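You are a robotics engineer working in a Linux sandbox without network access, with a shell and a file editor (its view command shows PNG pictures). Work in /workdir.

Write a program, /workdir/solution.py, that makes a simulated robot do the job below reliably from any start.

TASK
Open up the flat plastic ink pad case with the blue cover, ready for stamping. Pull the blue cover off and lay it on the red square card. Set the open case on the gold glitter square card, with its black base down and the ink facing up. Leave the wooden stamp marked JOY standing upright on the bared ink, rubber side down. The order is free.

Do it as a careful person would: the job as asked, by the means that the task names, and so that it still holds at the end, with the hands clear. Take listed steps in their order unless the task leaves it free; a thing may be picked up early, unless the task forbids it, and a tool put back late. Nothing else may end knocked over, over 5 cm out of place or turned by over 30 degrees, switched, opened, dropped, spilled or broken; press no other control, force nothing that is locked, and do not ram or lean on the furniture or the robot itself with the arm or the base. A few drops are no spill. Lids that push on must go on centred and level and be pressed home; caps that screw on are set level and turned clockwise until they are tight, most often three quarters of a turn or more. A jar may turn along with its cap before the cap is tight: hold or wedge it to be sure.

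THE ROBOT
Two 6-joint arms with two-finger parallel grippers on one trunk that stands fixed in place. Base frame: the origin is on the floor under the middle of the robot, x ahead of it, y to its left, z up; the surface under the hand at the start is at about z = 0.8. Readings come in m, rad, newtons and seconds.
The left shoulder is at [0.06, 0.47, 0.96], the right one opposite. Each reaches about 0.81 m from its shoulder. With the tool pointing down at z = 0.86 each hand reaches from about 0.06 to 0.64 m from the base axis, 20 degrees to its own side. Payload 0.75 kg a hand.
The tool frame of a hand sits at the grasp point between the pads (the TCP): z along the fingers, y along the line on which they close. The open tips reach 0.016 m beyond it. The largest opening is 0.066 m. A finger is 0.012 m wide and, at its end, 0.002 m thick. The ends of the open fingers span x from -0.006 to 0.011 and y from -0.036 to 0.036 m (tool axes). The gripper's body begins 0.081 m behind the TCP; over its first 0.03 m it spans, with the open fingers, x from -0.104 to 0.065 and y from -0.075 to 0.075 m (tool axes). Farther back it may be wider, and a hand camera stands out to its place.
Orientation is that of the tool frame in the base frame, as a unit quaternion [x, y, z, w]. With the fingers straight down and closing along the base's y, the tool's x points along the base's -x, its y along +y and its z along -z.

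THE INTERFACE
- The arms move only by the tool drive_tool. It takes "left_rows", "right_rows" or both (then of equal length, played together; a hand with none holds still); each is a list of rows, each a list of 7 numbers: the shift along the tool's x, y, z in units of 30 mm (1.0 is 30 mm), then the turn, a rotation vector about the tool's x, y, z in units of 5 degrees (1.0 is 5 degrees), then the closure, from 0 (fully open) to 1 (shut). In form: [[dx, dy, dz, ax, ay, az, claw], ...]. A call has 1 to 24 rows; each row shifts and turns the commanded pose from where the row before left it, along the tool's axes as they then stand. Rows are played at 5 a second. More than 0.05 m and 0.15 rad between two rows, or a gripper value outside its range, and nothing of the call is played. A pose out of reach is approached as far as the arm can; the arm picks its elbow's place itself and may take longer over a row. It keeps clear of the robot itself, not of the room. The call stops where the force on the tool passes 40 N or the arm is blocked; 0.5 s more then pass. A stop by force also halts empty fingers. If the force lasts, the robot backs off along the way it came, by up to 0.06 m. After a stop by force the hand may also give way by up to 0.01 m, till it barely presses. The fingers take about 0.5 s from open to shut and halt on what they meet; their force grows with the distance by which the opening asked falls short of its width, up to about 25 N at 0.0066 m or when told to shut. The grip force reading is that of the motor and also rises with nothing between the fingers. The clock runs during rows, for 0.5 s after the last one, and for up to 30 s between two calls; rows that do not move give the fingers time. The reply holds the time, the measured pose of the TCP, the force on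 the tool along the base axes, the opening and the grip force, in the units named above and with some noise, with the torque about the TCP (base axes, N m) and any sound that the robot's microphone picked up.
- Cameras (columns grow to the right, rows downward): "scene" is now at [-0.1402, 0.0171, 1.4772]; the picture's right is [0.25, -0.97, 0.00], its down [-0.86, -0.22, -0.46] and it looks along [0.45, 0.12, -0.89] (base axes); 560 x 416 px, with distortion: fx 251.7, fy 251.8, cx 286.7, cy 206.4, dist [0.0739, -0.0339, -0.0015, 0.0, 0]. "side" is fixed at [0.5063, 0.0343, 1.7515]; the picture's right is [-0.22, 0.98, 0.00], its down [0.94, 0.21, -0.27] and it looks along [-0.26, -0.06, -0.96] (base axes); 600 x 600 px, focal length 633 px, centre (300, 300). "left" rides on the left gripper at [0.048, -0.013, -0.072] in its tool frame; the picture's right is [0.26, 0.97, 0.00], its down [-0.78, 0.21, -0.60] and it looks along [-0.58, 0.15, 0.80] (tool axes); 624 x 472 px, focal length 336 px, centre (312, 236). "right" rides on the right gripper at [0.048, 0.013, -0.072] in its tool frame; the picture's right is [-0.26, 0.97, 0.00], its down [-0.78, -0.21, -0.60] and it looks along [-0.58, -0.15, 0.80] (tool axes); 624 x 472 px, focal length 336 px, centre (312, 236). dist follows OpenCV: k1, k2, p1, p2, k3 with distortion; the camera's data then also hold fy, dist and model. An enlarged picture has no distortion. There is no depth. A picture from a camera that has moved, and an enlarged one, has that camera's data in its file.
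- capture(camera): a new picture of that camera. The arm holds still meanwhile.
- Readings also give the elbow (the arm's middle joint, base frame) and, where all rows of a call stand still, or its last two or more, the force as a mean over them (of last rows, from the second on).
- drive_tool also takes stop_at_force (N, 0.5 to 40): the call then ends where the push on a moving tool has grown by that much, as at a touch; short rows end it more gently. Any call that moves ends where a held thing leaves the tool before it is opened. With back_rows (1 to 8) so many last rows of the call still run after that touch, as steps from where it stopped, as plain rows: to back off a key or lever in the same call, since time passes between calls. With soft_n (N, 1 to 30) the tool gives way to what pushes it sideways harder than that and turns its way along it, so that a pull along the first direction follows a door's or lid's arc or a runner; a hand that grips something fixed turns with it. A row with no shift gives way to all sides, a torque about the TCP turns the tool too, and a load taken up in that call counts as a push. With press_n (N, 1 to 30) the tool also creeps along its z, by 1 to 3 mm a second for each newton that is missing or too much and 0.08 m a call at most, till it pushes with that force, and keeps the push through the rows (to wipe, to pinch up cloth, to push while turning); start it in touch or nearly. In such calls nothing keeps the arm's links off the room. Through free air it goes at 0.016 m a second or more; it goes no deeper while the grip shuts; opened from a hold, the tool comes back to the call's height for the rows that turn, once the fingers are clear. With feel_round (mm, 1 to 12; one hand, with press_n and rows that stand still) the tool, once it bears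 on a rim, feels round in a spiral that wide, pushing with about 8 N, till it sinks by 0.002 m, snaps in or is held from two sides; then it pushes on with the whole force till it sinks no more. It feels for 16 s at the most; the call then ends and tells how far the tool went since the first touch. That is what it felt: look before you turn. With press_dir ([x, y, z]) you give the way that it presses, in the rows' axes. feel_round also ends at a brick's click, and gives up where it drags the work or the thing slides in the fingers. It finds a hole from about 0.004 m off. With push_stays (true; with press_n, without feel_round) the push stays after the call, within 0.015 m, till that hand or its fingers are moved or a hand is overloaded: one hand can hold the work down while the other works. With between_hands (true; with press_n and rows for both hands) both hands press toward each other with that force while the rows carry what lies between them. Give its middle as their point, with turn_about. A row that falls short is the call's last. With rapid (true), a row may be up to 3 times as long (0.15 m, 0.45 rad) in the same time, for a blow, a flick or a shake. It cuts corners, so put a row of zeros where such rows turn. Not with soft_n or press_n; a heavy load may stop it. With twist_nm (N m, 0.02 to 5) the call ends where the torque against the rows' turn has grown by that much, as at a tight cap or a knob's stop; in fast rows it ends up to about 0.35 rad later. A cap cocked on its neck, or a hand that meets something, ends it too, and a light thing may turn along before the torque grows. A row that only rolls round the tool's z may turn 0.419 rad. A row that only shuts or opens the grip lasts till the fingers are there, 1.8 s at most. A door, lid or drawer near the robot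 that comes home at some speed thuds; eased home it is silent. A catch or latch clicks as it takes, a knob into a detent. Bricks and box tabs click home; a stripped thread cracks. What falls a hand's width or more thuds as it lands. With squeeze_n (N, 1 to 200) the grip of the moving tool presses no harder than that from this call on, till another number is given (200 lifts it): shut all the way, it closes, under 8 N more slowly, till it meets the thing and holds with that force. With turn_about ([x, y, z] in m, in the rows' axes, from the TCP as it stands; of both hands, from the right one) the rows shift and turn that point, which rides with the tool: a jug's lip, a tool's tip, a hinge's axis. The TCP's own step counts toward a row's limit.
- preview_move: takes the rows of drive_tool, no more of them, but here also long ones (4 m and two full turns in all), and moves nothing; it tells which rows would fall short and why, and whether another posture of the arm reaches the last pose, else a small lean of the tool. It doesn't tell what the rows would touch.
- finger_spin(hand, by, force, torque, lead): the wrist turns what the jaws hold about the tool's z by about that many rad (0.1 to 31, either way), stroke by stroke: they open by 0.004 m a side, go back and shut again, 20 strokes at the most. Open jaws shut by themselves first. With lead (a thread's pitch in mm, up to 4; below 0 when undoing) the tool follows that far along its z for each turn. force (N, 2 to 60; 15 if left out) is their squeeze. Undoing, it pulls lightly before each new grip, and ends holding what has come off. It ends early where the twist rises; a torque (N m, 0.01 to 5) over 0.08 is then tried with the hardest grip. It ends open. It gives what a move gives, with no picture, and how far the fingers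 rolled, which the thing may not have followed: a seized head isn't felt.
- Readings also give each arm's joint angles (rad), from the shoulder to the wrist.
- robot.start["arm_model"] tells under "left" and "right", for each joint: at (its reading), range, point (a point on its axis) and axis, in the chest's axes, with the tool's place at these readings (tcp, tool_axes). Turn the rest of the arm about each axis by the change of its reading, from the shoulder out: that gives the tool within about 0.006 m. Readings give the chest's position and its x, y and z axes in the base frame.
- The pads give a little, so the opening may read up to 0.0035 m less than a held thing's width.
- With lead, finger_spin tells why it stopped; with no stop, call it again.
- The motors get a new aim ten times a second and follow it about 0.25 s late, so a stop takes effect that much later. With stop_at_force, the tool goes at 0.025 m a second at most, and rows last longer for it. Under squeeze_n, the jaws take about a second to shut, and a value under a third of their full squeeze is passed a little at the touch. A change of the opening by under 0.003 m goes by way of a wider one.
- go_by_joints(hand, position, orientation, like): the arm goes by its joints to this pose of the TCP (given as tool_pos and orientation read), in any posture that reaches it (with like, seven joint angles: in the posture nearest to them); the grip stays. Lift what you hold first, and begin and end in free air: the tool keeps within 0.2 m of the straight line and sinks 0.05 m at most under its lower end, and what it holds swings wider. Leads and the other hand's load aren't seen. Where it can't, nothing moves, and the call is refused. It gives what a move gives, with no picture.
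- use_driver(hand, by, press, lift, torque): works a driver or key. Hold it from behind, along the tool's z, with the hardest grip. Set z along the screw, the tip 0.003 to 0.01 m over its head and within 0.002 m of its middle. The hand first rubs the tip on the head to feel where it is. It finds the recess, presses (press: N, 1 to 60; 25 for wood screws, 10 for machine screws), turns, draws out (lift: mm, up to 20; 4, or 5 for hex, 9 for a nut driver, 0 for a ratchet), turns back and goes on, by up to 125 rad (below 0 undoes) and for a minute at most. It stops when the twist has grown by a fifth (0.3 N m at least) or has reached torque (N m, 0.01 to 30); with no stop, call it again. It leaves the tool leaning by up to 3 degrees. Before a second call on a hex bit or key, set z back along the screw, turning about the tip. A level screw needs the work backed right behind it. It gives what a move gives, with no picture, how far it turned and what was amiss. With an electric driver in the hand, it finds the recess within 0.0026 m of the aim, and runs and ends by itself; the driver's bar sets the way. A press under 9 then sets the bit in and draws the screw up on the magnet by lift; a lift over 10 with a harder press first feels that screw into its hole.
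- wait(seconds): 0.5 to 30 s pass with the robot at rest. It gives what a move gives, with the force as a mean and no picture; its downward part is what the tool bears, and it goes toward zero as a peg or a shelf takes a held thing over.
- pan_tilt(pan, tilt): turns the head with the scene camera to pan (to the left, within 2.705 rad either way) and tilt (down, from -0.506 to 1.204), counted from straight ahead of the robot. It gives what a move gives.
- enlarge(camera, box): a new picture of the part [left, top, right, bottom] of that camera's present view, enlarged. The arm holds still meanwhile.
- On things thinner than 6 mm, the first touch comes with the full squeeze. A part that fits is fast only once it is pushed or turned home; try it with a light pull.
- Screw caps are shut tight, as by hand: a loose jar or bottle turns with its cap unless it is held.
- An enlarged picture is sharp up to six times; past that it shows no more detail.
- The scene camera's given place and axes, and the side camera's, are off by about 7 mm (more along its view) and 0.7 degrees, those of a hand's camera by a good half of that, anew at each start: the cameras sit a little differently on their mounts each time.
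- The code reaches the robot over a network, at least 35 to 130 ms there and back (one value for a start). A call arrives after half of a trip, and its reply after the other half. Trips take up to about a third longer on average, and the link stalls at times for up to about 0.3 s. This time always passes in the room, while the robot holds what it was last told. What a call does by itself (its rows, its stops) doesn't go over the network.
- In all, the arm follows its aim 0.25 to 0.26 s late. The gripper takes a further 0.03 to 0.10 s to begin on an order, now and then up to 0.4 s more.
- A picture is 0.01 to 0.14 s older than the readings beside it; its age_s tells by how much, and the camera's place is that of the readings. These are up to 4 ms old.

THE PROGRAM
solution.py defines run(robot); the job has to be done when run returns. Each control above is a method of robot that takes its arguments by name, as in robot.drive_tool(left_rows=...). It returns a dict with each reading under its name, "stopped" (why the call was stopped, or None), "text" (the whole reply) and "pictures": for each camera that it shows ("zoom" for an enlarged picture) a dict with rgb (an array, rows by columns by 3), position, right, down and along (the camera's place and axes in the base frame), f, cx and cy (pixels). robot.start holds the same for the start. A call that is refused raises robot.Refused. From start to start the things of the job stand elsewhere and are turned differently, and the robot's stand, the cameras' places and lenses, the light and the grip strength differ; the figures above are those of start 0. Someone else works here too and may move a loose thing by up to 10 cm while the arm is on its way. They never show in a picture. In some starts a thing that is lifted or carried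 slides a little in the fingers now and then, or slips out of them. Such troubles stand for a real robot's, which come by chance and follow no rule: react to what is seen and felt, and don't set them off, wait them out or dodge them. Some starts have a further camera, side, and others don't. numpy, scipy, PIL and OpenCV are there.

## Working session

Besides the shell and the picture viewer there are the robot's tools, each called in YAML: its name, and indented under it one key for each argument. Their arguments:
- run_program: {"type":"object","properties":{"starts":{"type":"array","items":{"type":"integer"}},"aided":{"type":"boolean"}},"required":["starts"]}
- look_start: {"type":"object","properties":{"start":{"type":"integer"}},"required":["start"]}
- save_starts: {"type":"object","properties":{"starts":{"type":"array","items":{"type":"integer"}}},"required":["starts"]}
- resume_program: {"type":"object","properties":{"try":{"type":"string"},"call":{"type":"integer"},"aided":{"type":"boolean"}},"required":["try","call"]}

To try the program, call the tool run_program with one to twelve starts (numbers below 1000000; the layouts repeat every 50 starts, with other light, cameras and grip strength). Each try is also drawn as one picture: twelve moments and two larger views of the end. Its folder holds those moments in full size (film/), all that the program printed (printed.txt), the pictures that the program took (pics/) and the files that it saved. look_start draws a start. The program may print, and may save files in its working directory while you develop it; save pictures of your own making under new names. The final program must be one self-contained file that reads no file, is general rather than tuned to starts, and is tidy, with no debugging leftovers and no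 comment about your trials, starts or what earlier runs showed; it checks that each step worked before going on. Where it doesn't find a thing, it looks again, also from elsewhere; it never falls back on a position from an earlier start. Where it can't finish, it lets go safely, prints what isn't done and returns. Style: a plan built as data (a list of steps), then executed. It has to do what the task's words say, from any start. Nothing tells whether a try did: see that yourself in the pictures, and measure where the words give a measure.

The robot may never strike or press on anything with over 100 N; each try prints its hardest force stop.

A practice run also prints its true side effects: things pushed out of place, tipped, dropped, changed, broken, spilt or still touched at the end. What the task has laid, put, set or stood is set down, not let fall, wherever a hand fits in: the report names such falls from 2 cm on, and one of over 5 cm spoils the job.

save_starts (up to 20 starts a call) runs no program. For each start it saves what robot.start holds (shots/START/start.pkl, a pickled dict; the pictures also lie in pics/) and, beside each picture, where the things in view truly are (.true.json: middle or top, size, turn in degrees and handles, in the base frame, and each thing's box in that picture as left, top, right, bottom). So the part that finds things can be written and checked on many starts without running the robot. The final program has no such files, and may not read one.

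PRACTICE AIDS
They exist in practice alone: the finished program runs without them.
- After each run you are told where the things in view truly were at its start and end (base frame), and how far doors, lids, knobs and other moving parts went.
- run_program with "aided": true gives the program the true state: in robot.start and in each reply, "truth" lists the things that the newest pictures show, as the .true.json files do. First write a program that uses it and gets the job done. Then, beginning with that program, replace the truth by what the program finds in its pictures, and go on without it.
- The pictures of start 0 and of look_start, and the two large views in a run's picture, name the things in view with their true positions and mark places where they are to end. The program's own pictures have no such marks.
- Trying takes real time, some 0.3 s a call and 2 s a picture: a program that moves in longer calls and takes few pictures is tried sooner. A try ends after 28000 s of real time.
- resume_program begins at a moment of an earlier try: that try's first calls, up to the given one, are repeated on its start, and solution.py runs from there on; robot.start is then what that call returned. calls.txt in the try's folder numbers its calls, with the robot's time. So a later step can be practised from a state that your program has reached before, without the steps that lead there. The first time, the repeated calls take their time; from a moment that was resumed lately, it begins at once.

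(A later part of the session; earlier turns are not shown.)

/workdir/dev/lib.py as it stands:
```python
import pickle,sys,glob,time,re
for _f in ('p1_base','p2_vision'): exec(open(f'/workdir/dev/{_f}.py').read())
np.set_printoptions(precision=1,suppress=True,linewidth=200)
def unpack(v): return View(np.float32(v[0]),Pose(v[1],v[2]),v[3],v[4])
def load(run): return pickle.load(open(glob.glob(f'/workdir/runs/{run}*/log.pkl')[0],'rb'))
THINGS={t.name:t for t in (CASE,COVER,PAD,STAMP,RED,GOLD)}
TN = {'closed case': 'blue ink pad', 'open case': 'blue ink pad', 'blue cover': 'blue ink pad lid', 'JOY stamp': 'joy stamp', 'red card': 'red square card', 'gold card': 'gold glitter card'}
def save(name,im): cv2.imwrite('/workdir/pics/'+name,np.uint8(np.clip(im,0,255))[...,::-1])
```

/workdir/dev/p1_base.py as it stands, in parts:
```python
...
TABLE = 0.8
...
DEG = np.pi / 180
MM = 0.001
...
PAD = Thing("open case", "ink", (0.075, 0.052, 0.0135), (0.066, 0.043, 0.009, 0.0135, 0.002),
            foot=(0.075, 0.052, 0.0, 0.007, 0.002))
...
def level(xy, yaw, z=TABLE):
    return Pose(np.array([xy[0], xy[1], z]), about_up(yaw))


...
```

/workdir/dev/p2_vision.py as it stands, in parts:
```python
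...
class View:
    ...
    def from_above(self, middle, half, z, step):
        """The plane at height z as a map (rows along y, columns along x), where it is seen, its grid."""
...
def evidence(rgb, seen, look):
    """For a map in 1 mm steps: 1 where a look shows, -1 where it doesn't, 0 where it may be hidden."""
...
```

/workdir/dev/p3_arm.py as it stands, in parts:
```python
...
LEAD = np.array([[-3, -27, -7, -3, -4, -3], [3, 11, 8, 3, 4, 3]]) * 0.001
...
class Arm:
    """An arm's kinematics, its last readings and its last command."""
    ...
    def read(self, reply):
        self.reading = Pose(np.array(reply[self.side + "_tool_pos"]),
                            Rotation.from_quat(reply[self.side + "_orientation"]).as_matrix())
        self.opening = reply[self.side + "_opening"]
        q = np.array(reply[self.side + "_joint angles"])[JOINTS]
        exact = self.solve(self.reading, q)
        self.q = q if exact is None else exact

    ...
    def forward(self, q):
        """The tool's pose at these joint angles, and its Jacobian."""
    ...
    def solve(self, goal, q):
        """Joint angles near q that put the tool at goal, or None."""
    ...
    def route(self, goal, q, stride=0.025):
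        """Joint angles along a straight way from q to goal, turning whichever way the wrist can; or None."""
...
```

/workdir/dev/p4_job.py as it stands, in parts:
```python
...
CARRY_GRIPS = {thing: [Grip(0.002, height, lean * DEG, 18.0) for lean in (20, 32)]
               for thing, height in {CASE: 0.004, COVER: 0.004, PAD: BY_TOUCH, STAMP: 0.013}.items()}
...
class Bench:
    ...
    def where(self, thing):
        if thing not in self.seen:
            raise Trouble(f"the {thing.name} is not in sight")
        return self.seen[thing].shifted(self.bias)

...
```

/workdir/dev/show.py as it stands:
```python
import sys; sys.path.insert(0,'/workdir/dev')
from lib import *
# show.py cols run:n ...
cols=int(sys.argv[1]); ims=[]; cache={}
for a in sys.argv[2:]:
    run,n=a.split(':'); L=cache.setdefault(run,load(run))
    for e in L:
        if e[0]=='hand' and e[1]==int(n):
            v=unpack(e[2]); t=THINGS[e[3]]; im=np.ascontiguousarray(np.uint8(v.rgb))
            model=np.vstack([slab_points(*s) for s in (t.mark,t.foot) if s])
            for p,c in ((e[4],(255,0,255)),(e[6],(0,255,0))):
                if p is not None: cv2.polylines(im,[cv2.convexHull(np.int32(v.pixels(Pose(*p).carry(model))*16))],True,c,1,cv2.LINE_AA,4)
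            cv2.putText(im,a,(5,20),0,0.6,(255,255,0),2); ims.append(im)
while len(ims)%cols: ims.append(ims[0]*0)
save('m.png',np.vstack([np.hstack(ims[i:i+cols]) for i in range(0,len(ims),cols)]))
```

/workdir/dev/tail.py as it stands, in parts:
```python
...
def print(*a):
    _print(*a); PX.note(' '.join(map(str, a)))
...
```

```bash
cd /workdir; grep -E "^ *[0-9]+ |^stopped|sound" runs/016_start4/trace.txt | sed -n '20,40p' | cut -c1-200; echo S2; grep -E "HEAD (clo|open|blue)|Step|Trouble" runs/016_start2/trace.txt | head -8| cut -c1-200;  echo S7;  grep -E "^ *[0-9]+ |^stopped|sound" runs/016_start7/trace.txt | awk '$1>=92' | grep -v "HEAD red\|HEAD blue\|HEAD gold"| cut -c1-150 | head -75
```

```text
 24   l  4 rows -> [414.6  81.7 849.6] op 52.3 F [-1.1  1.7 -9.6] | other z 1033.3 op 65.9 
 25 SEE l closed case None | off None | true [413, 71, 813] y-92 t7
 25 Trouble: the left hand does not see the closed case
 26   l  1 rows -> [415.2  80.7 852.2] op 15.3 F [ 2.  -2.   0.9] | other z 1033.4 op 65.9 t: 34.2
stopped in row 1 (left hand): the held thing left the tool; the commanded pose is now the measured one
 27   l  3 rows -> [415.2  80.5 852.3] op 65.9 F [-1.5  1.1 -0.3] | other z 1033.4 op 65.9 
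 28   l  5 rows -> [414.2 103.3 920. ] op 65.9 F [-1.8  0.  -8.9] | other z 1033.4 op 65.9 
 29   l  9 rows -> [ 387.8  331.3 1030.7] op 65.9 F [-0.4 -0.8 -9.6] | other z 1033.5 op 65.9 
 34 HEAD red card [277.5 185.4 800. ] yaw 73.1 tilt [0. 0.] | true [285, 188, 800] y73 t0
 34 HEAD gold card [371. -58. 800.] yaw 37.0 tilt [0. 0.] | true [379, -57, 800] y37 t0
 34 HEAD JOY stamp [ 328.4 -260.1  800. ] yaw 148.6 tilt [ 0. -0.] | true [335, -260, 813] y149 t0
 34 HEAD closed case [407.   68.3 800. ] yaw 85.2 tilt [ 0. -0.] | true [413, 71, 807] y-95 t0
 34 Step: pull the blue cover off
 35   l 12 rows -> [413.6  99.4 885.2] op 65.9 F [-12.5  10.7   2. ] | other z 1033.5 op 65.9 
 36 SEE l closed case [412.2  72.8 795.8] yaw -94.9 tilt [-0.  0.] | off [-0.3 -0.1 -4.2] | true [413, 71, 807] y-95 t0
 37   l  5 rows -> [421.3 196.2 911.8] op 65.9 F [15.9 -8.4 -3.9] | other z 1033.5 op 65.9 
 38   r 17 rows -> [410.9  52.9 877.4] op 65.9 F [-13.9 -17.2  -0.5] | other z 911.9 op 65.9 
 39 SEE r closed case [410.   75.  798.1] yaw 82.5 tilt [ 0.7 -0.8] | off [-2.2  2.1 -1.9] | true [413, 71, 807] y-95 t0
 40   r  3 rows -> [408.8  54.8 834.8] op 65.9 F [3.7 2.3 5.7] | other z 912.0 op 65.9 
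 41   r  2 rows -> [406.7  53.7 834. ] op 65.9 F [ 3.2  3.8 -7.3] | other z 912.0 op 65.9 
 42   r  2 rows -> [409.4  55.7 838.6] op 65.9 F [-1.3 -0.6 -7.3] | other z 912.1 op 65.9 
S2
 11 HEAD closed case [415.3  62.1 800. ] yaw 89.7 tilt [ 0. -0.] | true [420, 70, 807] y-90 t0
 11 Step: pull the blue cover off
 45 Trouble: the closed case has left the left hand
 59 HEAD closed case [422.1  63.5 800. ] yaw 86.9 tilt [ 0. -0.] | true [425, 71, 807] y-92 t0
 59 Step: bring the closed case within reach of both hands
 90 HEAD closed case [352.7  49.9 800. ] yaw 88.7 tilt [ 0. -0.] | true [356, 58, 807] y-89 t0
 90 Step: pull the blue cover off
135 Step: lay the cover on the red card
S7
 92   l  5 rows -> [383.4 266.  882.5] op 65.9 F [-0.3 -1.1 -9.3] | other z 1037.2 op 65.6 
 93   l  7 rows -> [ 387.   331.9 1032.9] op 65.9 F [ 2.3 -1.5 -8.1] | other z 1037.5 op 65.6 
 98 HEAD open case [302.5  81.1 800. ] yaw 90.2 tilt [0. 0.] | true [305, 86, 807] y-89 t0
 98 HEAD JOY stamp [ 447.8 -216.6  800. ] yaw 92.8 tilt [0. 0.] | true [454, -212, 813] y94 t0
 98 Step: set the open case on the gold card
 99   l 12 rows -> [311.   93.  888.4] op 65.9 F [-6.7  9.3  2.5] | other z 1038.9 op 65.6 
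100 SEE l open case [302.5  82.7 796.4] yaw -89.4 tilt [-0.7  0.3] | off [-8.4  0.1 -3.6] | true [305, 86, 807] y-89 t0
101   l  5 rows -> [301.3  93.7 839.2] op 65.9 F [ 2.5 -0.3  5.8] | other z 1039.1 op 65.6 
102   l  1 rows -> [300.8  93.2 836.7] op 65.9 F [1.1 0.7 6.1] | other z 1039.2 op 65.6 
103   l  1 rows -> [300.8  93.2 833.7] op 65.9 F [-0.1  0.6  4.5] | other z 1039.2 op 65.6 
104 SEE l open case [301.3  82.8 796.9] yaw -90.0 tilt [0.5 0.2] | off [ 0.  -0.5  0.4] | true [305, 86, 807] y-89 t0
105   l  2 rows -> [300.7  92.9 813.9] op 65.9 F [ 1.4 -1.8  6.3] | other z 1039.3 op 65.6 
106   l  1 rows -> [301.   92.5 813.6] op 65.9 F [-1.8  3.8 11.3] | other z 1039.4 op 65.6 
107   l  1 rows -> [301.1  92.2 813.5] op 65.9 F [-2.8  5.9 14.4] | other z 1039.4 op 65.6 
108   l  1 rows -> [301.1  92.8 813.2] op 65.9 F [-1.8  1.4  6.9] | other z 1039.5 op 65.6 
109 SEE l open case [301.6  83.2 796.9] yaw -90.1 tilt [ 0.4 -0.3] | off [-0.1  0.2  0. ] | true [305, 86, 807] y-89 t0
110   l  3 rows -> [300.5  92.8 813.2] op 51.0 F [-2.3  0.5  6. ] | other z 1039.6 op 65.6 
111   l  4 rows -> [302.   91.5 855.3] op 3.5 F [ 2.7 -3.3  0.9] | other z 1039.8 op 65.6 t: 140.0
stopped in row 4 (left hand): the held thing left the tool; the commanded pose is now the measured one
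111 Trouble: stopped in row 4 (left hand): the held thing left the tool; the commanded pose is now the measured one; the open case has left the left h
112   l  3 rows -> [301.9  92.3 854.5] op 65.9 F [-3.6  3.8 -1.3] | other z 1039.7 op 65.6 
113   l  5 rows -> [302.2 113.7 925.2] op 65.9 F [-0.6 -1.  -8.5] | other z 1039.6 op 65.6 
114   l  9 rows -> [ 388.9  330.2 1028.8] op 65.9 F [-11.5   0.6  -5.5] | other z 1039.5 op 65.6 
119 HEAD open case [300.3  80.8 800. ] yaw 89.0 tilt [ 0. -0.] | true [303, 85, 807] y-91 t0
119 HEAD JOY stamp [ 447.8 -216.6  800. ] yaw 92.9 tilt [0. 0.] | true [454, -212, 813] y94 t0
119 Step: set the open case on the gold card
120   l 12 rows -> [298.8  92.5 884. ] op 65.9 F [-6.5  9.4  2.8] | other z 1039.4 op 65.6 
121 SEE l open case [300.1  82.4 796.5] yaw -91.3 tilt [-0.8  0.3] | off [ 0.9 -0.7 -3.5] | true [303, 85, 807] y-91 t0
122   l  4 rows -> [297.9  93.8 836. ] op 65.9 F [ 1.9 -0.8  6. ] | other z 1039.4 op 65.6 
123   l  1 rows -> [297.8  94.1 832.8] op 65.9 F [0.2 2.6 6.6] | other z 1039.4 op 65.6 
124 SEE l open case [299.   82.8 796.6] yaw -91.2 tilt [ 0.5 -0.1] | off [ 0.2 -0.   0.2] | true [303, 85, 807] y-91 t0
125   l  2 rows -> [299.6  92.1 813.6] op 65.9 F [-8.9 10.6  9.2] | other z 1039.4 op 65.6 
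126   l  1 rows -> [300.4  91.3 813.8] op 65.9 F [-9.4 13.  14.4] | other z 1039.4 op 65.6 
127   l  1 rows -> [300.6  90.7 813.7] op 65.9 F [-12.   17.9  20.7] | other z 1039.4 op 65.6 
128   l  1 rows -> [300.6  91.2 813.5] op 65.9 F [-5.8  7.9  8.4] | other z 1039.4 op 65.6 
129 SEE l open case [299.2  82.8 796.8] yaw -91.2 tilt [ 0.3 -0.1] | off [-0.2  0.1  0.1] | true [303, 85, 807] y-91 t0
130   l  3 rows -> [301.2  90.8 813.7] op 51.0 F [-7.4  6.6  5.4] | other z 1039.5 op 65.6 
131   l  4 rows -> [302.3  90.5 853.4] op 5.7 F [ 0.7 -0.2  1.3] | other z 1039.5 op 65.6 t: 168.2
stopped in row 4 (left hand): the held thing left the tool; the commanded pose is now the measured one
131 Trouble: stopped in row 4 (left hand): the held thing left the tool; the commanded pose is now the measured one; the open case has left the left h
132   l  3 rows -> [303.3  90.7 853.2] op 65.9 F [ 3.7 -2.1 -0.2] | other z 1039.5 op 65.6 
133   l  5 rows -> [303.1 113.3 925.4] op 65.9 F [-1.  -1.7 -8.6] | other z 1039.5 op 65.6 
134   l  9 rows -> [ 387.5  330.4 1030. ] op 65.9 F [-11.4   0.8  -3.4] | other z 1039.5 op 65.6 
139 HEAD open case [302.6  81.7 800. ] yaw 88.2 tilt [0. 0.] | true [305, 86, 807] y-91 t0
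139 HEAD JOY stamp [ 447.8 -216.6  800. ] yaw 92.9 tilt [0. 0.] | true [454, -212, 813] y94 t0
139 Step: set the open case on the gold card
140   l 12 rows -> [301.   93.7 886. ] op 65.9 F [-7.1  9.3  2.7] | other z 1039.6 op 65.6 
141 SEE l open case [302.6  83.7 796.3] yaw -91.7 tilt [-0.6  0.2] | off [ 1.5  0.  -3.7] | true [305, 86, 807] y-91 t0
142   l  5 rows -> [301.1  94.7 836.7] op 65.9 F [ 2.2 -1.   5.1] | other z 1039.6 op 65.6 
143   l  1 rows -> [301.   94.9 832.2] op 65.9 F [0.5 2.5 5.4] | other z 1039.6 op 65.6 
144 SEE l open case [301.5  83.9 796.6] yaw -91.9 tilt [ 0.4 -0.1] | off [-0.1 -0.2  0.4] | true [305, 86, 807] y-91 t0
145   l  2 rows -> [302.4  92.1 813.9] op 65.9 F [-4.8  5.7  6.1] | other z 1039.6 op 65.6 
146   l  1 rows -> [302.9  91.3 813.8] op 65.9 F [-7.   8.4 12.6] | other z 1039.6 op 65.6 
147   l  1 rows -> [303.3  90.9 813.9] op 65.9 F [-5.3  9.4 17.4] | other z 1039.6 op 65.6 
148   l  1 rows -> [303.2  91.4 813.7] op 65.9 F [-9.1  9.7  9.3] | other z 1039.6 op 65.6 
149 SEE l open case [301.6  84.  796.8] yaw -92.0 tilt [ 0.2 -0.1] | off [-0.1  0.1  0.2] | true [305, 86, 807] y-91 t0
150   l  3 rows -> [304.4  90.3 813.8] op 51.0 F [-3.2  1.4  7.6] | other z 1039.6 op 65.6 
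151   l  4 rows -> [305.2  91.7 851.3] op 51.0 F [-1.1 -1.9 -9.7] | other z 1039.6 op 65.6 
152 SEE l open case [305.   84.5 834.9] yaw -91.4 tilt [-0.5 -0. ] | off [ 2.5 -0.8  0.5] | true [308, 87, 845] y-91 t1
153   l  9 rows -> [329.5 -65.7 844.3] op 51.0 F [-13.   17.9   0.8] | other z 1039.6 op 65.6 
154 SEE l gold card [371.5 -23.  796.8] yaw -120.0 tilt [0. 0.] | off [14. -6.  0.] | true [363, -14, 800] y-120 t0
155   l  1 rows -> [343.1 -71.8 844.3] op 51.0 F [-14.1  18.3   1.6] | other z 1039.6 op 65.6 
156 SEE l gold card [366.5 -35.  796.8] yaw -85.0 tilt [0. 0.] | off [ -5. -12.   0.] | true [363, -14, 800] y-120 t0
157   l  9 rows -> [371.6 -90.1 838.7] op 51.0 F [ 14.9 -20.7  -5.9] | other z 1039.5 op 65.6 
158 SEE l gold card [356.5 -36.  796.8] yaw -81.0 tilt [0. 0.] | off [-10.  -1.   0.] | true [363, -14, 800] y-120 t0
159   l  2 rows -> [367.  -90.8 839.3] op 51.0 F [ 13.1 -20.8  -5.8] | other z 1039.5 op 65.6 
160 SEE l gold card [352.5 -38.  796.8] yaw -78.0 tilt [0. 0.] | off [-4. -2.  0.] | true [363, -14, 800] y-120 t0
161   l  4 rows -> [351.7 -30.  842.6] op 51.0 F [  9.6 -15.3  -6.8] | other z 1039.5 op 65.6 
162 SEE l open case [353.1 -36.4 825.7] yaw -78.0 tilt [-0.  -0.8] | off [ 0.1  0.4 -0.3] | true [356, -32, 834] y-77 t1
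163   l  2 rows -> [350.8 -27.7 818.6] op 51.0 F [ 1.6 -3.3  4.6] | other z 1039.5 op 65.6 
164   l  1 rows -> [350.8 -27.2 815.6] op 51.0 F [-7.9 11.4  7.5] | other z 1039.5 op 65.6 
165   l  1 rows -> [353.  -30.4 815.2] op 51.0 F [-7.4 13.4  9.6] | other z 1039.4 op 65.6 
166   l  1 rows -> [353.1 -31.1 814.9] op 51.0 F [-7.1  9.3  9.4] | other z 1039.4 op 65.6 
167   l  1 rows -> [353.5 -31.7 815. ] op 51.0 F [-8.6 11.8 12.2] | other z 1039.4 op 65.6 
168   l  1 rows -> [353.5 -31.8 815.1] op 51.0 F [-5.1  8.6  4.4] | other z 1039.4 op 65.6 
```

```bash
cd /workdir; grep "does not see" -B1 runs/016_start7/trace.txt | cut -c1-150; N=$(grep "None | off" runs/016_start7/trace.txt | awk '{print $1}'); python dev/show.py 3 016_start4:25 016_start2:39 016_start7:$N; cp pics/m.png pics/a.png; cat > dev/headshow.py <<'E'
import sys; sys.path.insert(0,'/workdir/dev')
from lib import *
# headshow.py look run:n:thing ...
ims=[]
for a in sys.argv[1:]:
    run,n,name,look=a.split(':'); L=load(run)
    e=[e for e in L if e[0]=='head' and e[1]==int(n)][0]
    c=[p for k,p in e[3].items() if name in k][0][0]
    v=min(e[2][:3],key=lambda x:np.linalg.norm(np.array(x[1])-c[:2])); v=unpack(v[0])
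    rgb,seen,grid=v.from_above(c[:2],(0.12,0.12),TABLE,MM)
    ev=evidence(rgb,seen,look)
    ims.append(cv2.resize(np.vstack([rgb[50:190,50:190],np.dstack([ev[50:190,50:190]*127+128]*3)]),None,fx=3,fy=3,interpolation=cv2.INTER_NEAREST))
save('m.png',np.hstack(ims))
E
python dev/headshow.py 016_start0:97:cover:red 016_start5:161:cover:red 016_start5:161:open:gold; python -c "
import cv2,numpy as np
a=cv2.imread('pics/a.png');b=cv2.imread('pics/m.png');b=cv2.copyMakeBorder(b,0,0,0,a.shape[1]-b.shape[1],0);cv2.imwrite('pics/m.png',np.vstack([a,b]))"
```

```text
208 SEE r JOY stamp None | off None | true [405, -198, 813] y108 t0
208 Trouble: the right hand does not see the JOY stamp
```

View /workdir/pics/m.png

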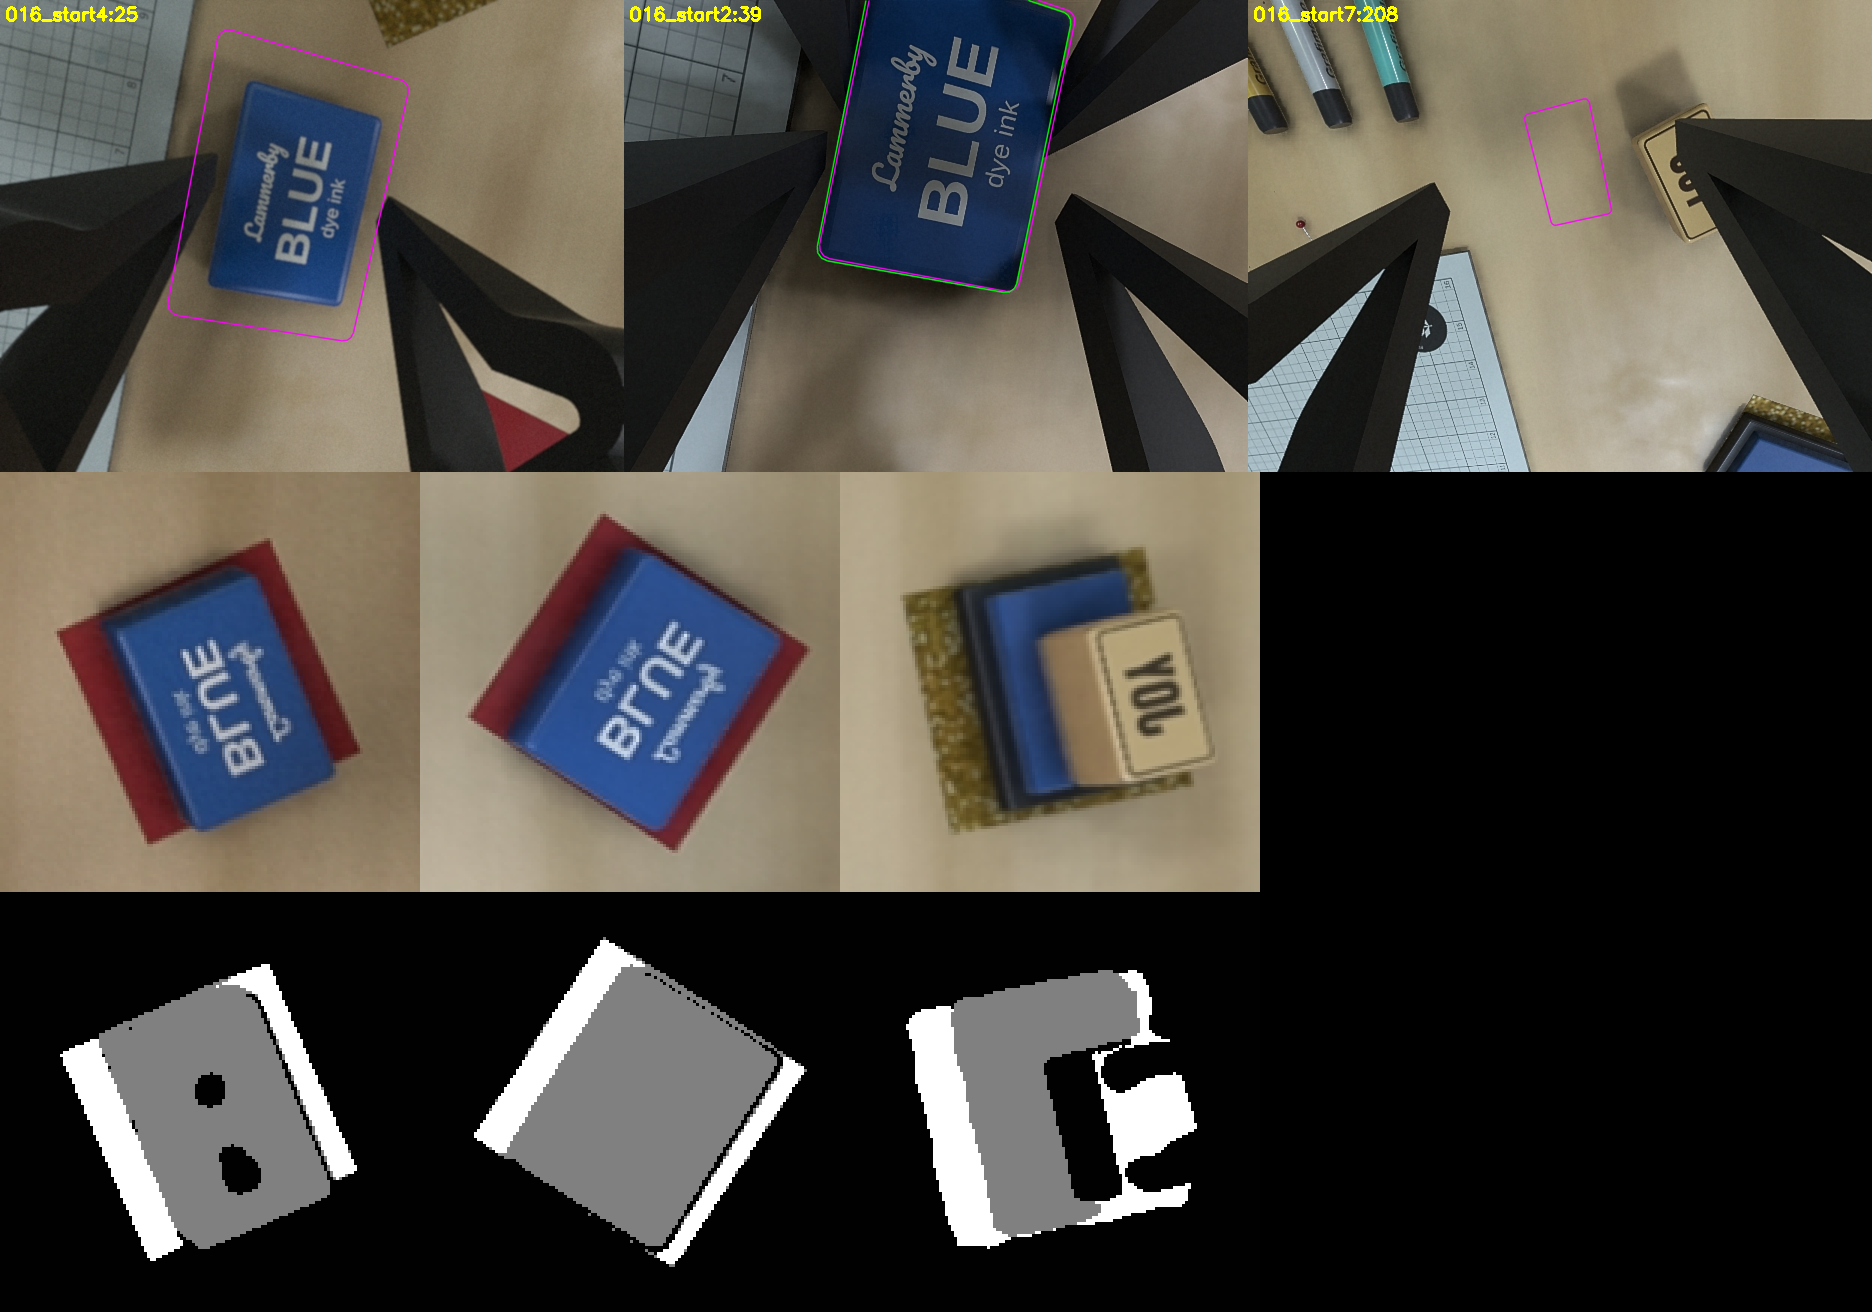

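```bash
cd /workdir; grep -E "^ *[0-9]+ " runs/016_start5/trace.txt | awk '$1>=143 && $1<=156' | cut -c1-150; for s in 2 3 4 5 7; do grep -E "SEE . (gold|red)" runs/016_start$s/trace.txt | cut -c1-140 | sed "s/^/S$s /"; done; python dev/show.py 3 016_start7:154 016_start7:156 016_start7:160 016_start5:$(grep "SEE r open" runs/016_start5/trace.txt | tail -1 | awk '{print $1}') 016_start5:$(grep "SEE . gold" runs/016_start5/trace.txt | tail -1 | awk '{print $1}') 016_start3:$(grep "SEE . gold" runs/016_start3/trace.txt | tail -1 | awk '{print $1}')
```

```text
143   r 24 rows -> [417.7 -67.6 846.5] op 29.2 F [19.7 15.6 -4.2] | other z 1027.0 op 66.0 
144   r 11 rows -> [395.3  -8.  850.2] op 29.2 F [-11.2 -15.1   1.8] | other z 1026.9 op 66.0 
145 SEE r open case [389.9 -57.1 799.8] yaw 78.0 tilt [0. 0.] | off [5. 9. 0.] | true [391, -63, 807] y-100 t0
146   r  1 rows -> [402.3   0.3 850.5] op 29.2 F [-13.4 -16.9  -0.7] | other z 1026.9 op 66.0 
147 SEE r open case [391.4 -56.8 799.3] yaw 78.6 tilt [-0. -0.] | off [ 1.5  0.3 -0.5] | true [391, -63, 807] y-100 t0
148   r  4 rows -> [389.7 -62.6 849.3] op 29.2 F [12.6 14.5 -4. ] | other z 1026.9 op 66.0 
149 SEE r JOY stamp [389.  -58.2 820.8] yaw 78.4 tilt [ 2.3 -0.4] | off [-0.8 -1.5 -2.1] | true [390, -57, 836] y-100 t4
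150   r  1 rows -> [389.1 -61.1 848.6] op 29.2 F [13.2 14.4 -4.8] | other z 1026.9 op 66.0 
151   r  1 rows -> [389.7 -60.5 848.7] op 29.2 F [10.5 12.4 -2.8] | other z 1026.8 op 66.0 
152   r  1 rows -> [390.6 -59.7 849.3] op 29.2 F [ 9.6 10.9 -0.2] | other z 1026.8 op 66.0 
153   r  1 rows -> [390.  -60.4 849.1] op 29.2 F [ 7.   8.5 -6.7] | other z 1026.8 op 66.0 
154   r  3 rows -> [390.2 -60.5 849.2] op 48.3 F [-1.2 -1.1 -0.3] | other z 1026.8 op 66.0 
155   r  5 rows -> [384.6 -74.2 919.1] op 48.3 F [  0.5   0.8 -10. ] | other z 1026.8 op 66.0 
156   r 10 rows -> [ 388.  -328.4 1031.4] op 66.0 F [ 0.3  0.7 -8.9] | other z 1026.7 op 66.0 
S2 137 SEE l red card [306.8 224.6 801.5] yaw -155.7 tilt [-0. -0.] | off [  8.7 -10.1  -2.3] | true [305, 230, 800] y24 t0
S2 139 SEE l red card [306.6 224.4 801.5] yaw -155.6 tilt [ 0. -0.] | off [-0.2 -0.1 -2.3] | true [305, 230, 800] y24 t0
S2 186 SEE r gold card [383.3 -58.  800. ] yaw 97.0 tilt [0. 0.] | off [1. 0. 0.] | true [387, -61, 800] y-83 t0
S3  80 SEE l red card [315.9 135.2 794.3] yaw -120.0 tilt [ 0. -0.] | off [ 5.  -1.1 -5.7] | true [316, 133, 800] y150 t0
S3 139 SEE r gold card [323.9 -84.6 792.8] yaw 88.0 tilt [0. 0.] | off [-7. -3.  0.] | true [335, -88, 800] y-1 t0
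S4  74 SEE l red card [285.8 186.4 800.4] yaw -106.8 tilt [-0.  0.] | off [ 5.4 -4.5  3.9] | true [285, 188, 800] y73 t0
S4 106 SEE r gold card [375.9 -57.5 798.1] yaw 129.0 tilt [0. 0.] | off [ 2. -5.  0.] | true [379, -57, 800] y37 t0
S5  80 SEE l red card [385.  217.3 795.3] yaw -57.9 tilt [0. 0.] | off [ -0.1 -12.7   1.3] | true [392, 228, 800] y33 t0
S5  82 SEE l red card [383.6 218.2 791.8] yaw -58.0 tilt [-0. -0.] | off [-1.4  0.9 -2.1] | true [392, 228, 800] y33 t0
S5 114 SEE r gold card [387.9 -63.1 796.6] yaw 80.0 tilt [0. 0.] | off [3. 1. 0.] | true [391, -61, 800] y78 t0
S7  78 SEE l red card [355.9 229.5 796. ] yaw -127.8 tilt [ 0. -0.] | off [-8.2  4.5 -0.7] | true [359, 229, 800] y-127 t0
S7  80 SEE l red card [356.  229.6 796. ] yaw -127.9 tilt [ 0. -0.] | off [ 0.   0.1 -0.6] | true [359, 229, 800] y-127 t0
S7 154 SEE l gold card [371.5 -23.  796.8] yaw -120.0 tilt [0. 0.] | off [14. -6.  0.] | true [363, -14, 800] y-120 t0
S7 156 SEE l gold card [366.5 -35.  796.8] yaw -85.0 tilt [0. 0.] | off [ -5. -12.   0.] | true [363, -14, 800] y-120 t0
S7 158 SEE l gold card [356.5 -36.  796.8] yaw -81.0 tilt [0. 0.] | off [-10.  -1.   0.] | true [363, -14, 800] y-120 t0
S7 160 SEE l gold card [352.5 -38.  796.8] yaw -78.0 tilt [0. 0.] | off [-4. -2.  0.] | true [363, -14, 800] y-120 t0
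S7 190 SEE r gold card [363.  -16.6 803.9] yaw 150.0 tilt [0. 0.] | off [5. 0. 0.] | true [361, -14, 800] y-120 t0
```

View /workdir/pics/m.png

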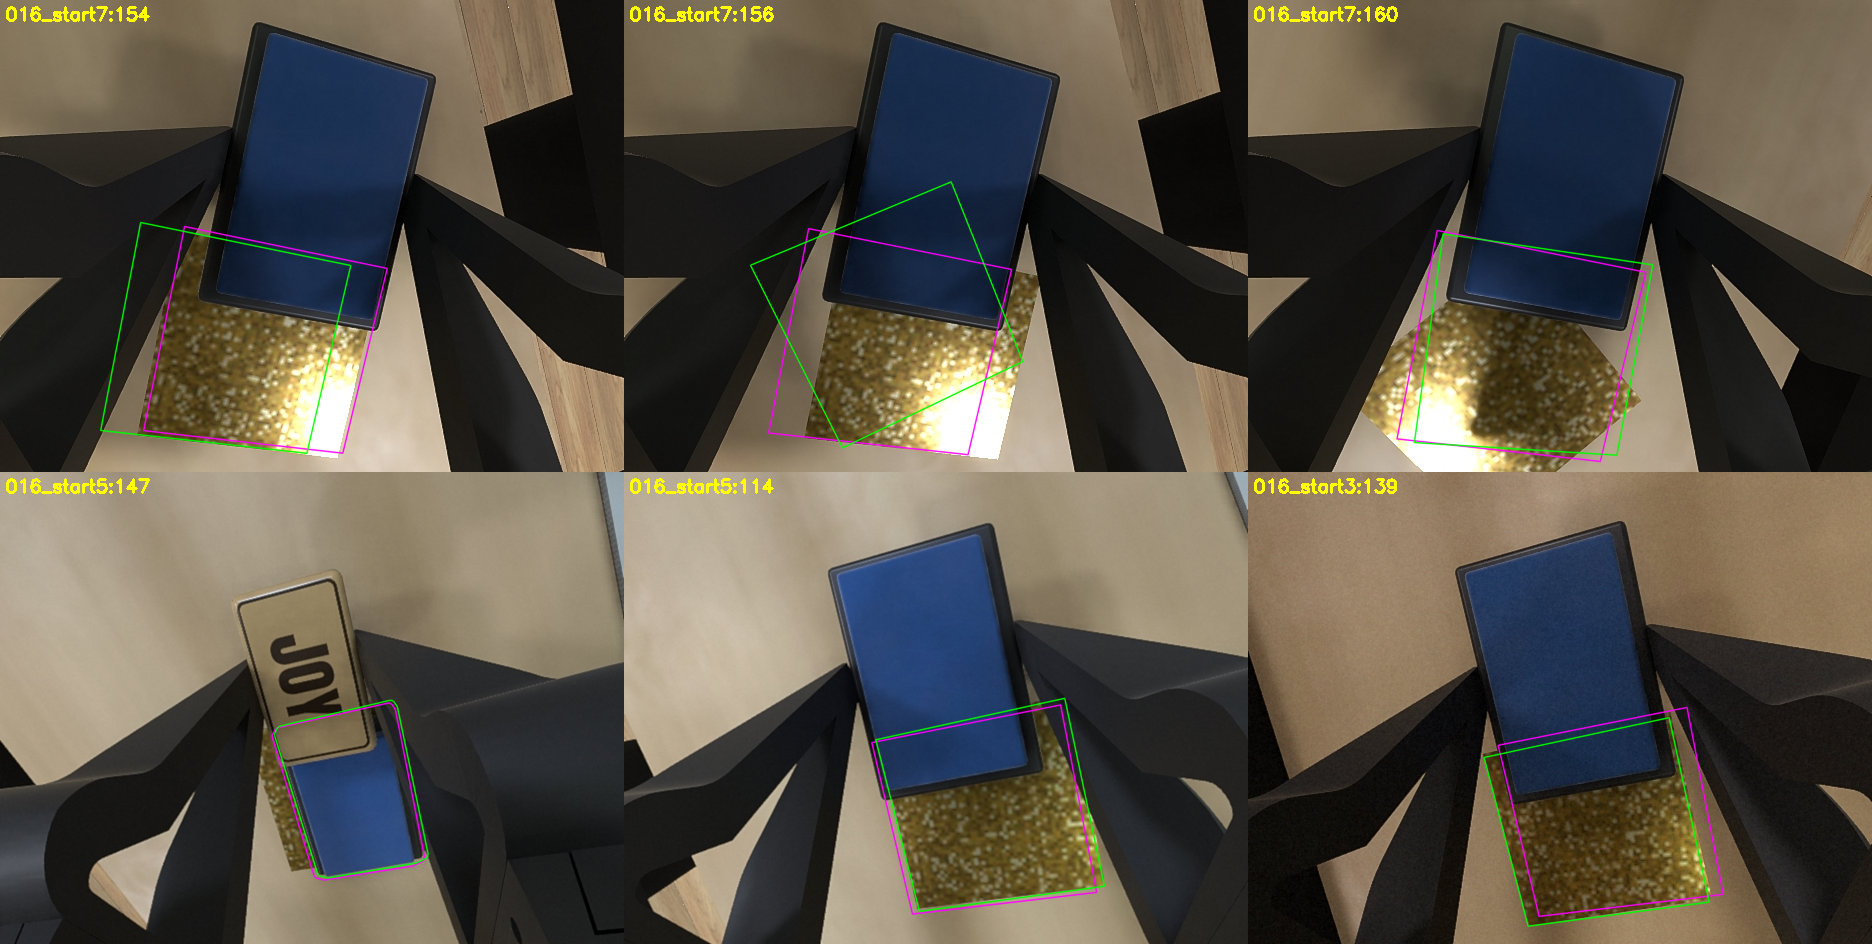

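```bash
cd /workdir; cat > dev/lead.py <<'E'
import pickle,numpy as np
for f in ('p1_base','p2_vision','p3_arm','p4_job'): exec(open(f'/workdir/dev/{f}.py').read())
np.set_printoptions(precision=1,suppress=True)
st=pickle.load(open('/workdir/shots/1/start.pkl','rb'))
arm=Arm(st,'right')
for xy in ((0.3,-0.25),(0.3,0.05),(0.45,0.05),(0.45,-0.25),(0.24,-0.1)):
  for h in (100,140,0,-100):
    g=level(xy,h*DEG)@CARRY_GRIPS[PAD][0].pose
    w=arm.route(g,arm.q)
    if w is None: continue
    q=w[-1]; J=arm.forward(q)[1]; d=np.linalg.solve(J,np.r_[0,0,-0.0025,0,0,0])
    dn=np.where(d>0,LEAD[1],LEAD[0])*(abs(d)>1e-3); up=np.where(d<0,LEAD[1],LEAD[0])*(abs(d)>1e-3)
    print(xy,h,'dq',d*1000,'down lead',(J@dn)[:3]*1000,'up lead',(J@up)[:3]*1000)
E
python dev/lead.py
```

```text
(0.3, -0.25) 100 dq [ 0.   7.8  1.3  7.8 -7.4 -9.4] down lead [-3.6 -2.2 -5. ] up lead [5.3 3.2 9.9]
(0.3, -0.25) 140 dq [ 0.   6.6  1.2  2.7 -7.1 -4.2] down lead [-3.6 -1.9 -4.9] up lead [5.3 2.8 9.9]
(0.3, -0.25) 0 dq [ -0.    8.3   1.3 -11.4  -7.6  12.8] down lead [-2.8 -3.3 -5.1] up lead [3.9 4.9 9.9]
(0.3, -0.25) -100 dq [-0.   5.9  1.1 -0.7 -6.8  1.5] down lead [-2.7 -3.  -5.1] up lead [ 4.   4.5 10.2]
(0.3, 0.05) 100 dq [ 0.   4.2  1.2  1.5 -5.2 -2.2] down lead [-1.9 -2.8 -8.5] up lead [ 2.9  4.6 17.2]
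(0.3, 0.05) 140 dq [ 0.   3.7  1.5  0.7 -4.9 -2. ] down lead [-1.6 -2.7 -8.6] up lead [ 2.7  4.4 17.4]
(0.3, 0.05) 0 dq [-0.   3.9  1.4 -0.9 -4.9  2.1] down lead [-1.1 -3.  -8.6] up lead [ 1.7  5.  17.4]
(0.45, 0.05) 100 dq [ 0.   1.4  5.5  0.5 -6.7 -2. ] down lead [-1.6 -1.8 -9.7] up lead [ 3.   3.5 19.6]
(0.45, -0.25) 100 dq [ 0.   5.3  1.1  2.4 -5.7 -3.7] down lead [-3.6 -1.1 -6.7] up lead [ 5.5  1.8 13.5]
(0.45, -0.25) 140 dq [ 0.   4.6  1.1  0.8 -5.4 -2. ] down lead [-3.4 -1.4 -6.8] up lead [ 5.3  2.1 13.7]
(0.45, -0.25) 0 dq [-0.   5.9  1.1 -4.7 -6.4  5.4] down lead [-3.3 -2.3 -6.7] up lead [ 4.9  3.4 13.5]
(0.45, -0.25) -100 dq [-0.   4.4  1.2 -0.4 -5.4  1.4] down lead [-2.9 -2.1 -6.8] up lead [ 4.6  3.3 13.8]
(0.24, -0.1) 100 dq [ 0.   6.4  1.1  6.3 -6.7 -7.2] down lead [-2.2 -3.5 -6.2] up lead [ 3.2  5.1 12.4]
(0.24, -0.1) 140 dq [ 0.   5.7  1.1  2.7 -6.  -4.1] down lead [-2.4 -3.  -6.1] up lead [ 3.6  4.6 12.4]
(0.24, -0.1) 0 dq [-0.   5.9  1.1 -3.6 -6.1  5. ] down lead [-1.  -3.8 -6.2] up lead [ 1.6  5.7 12.4]
(0.24, -0.1) -100 dq [-0.   4.6  1.1 -0.1 -5.7  0.5] down lead [-1.5 -3.4 -6.3] up lead [ 2.3  5.2 12.8]
```

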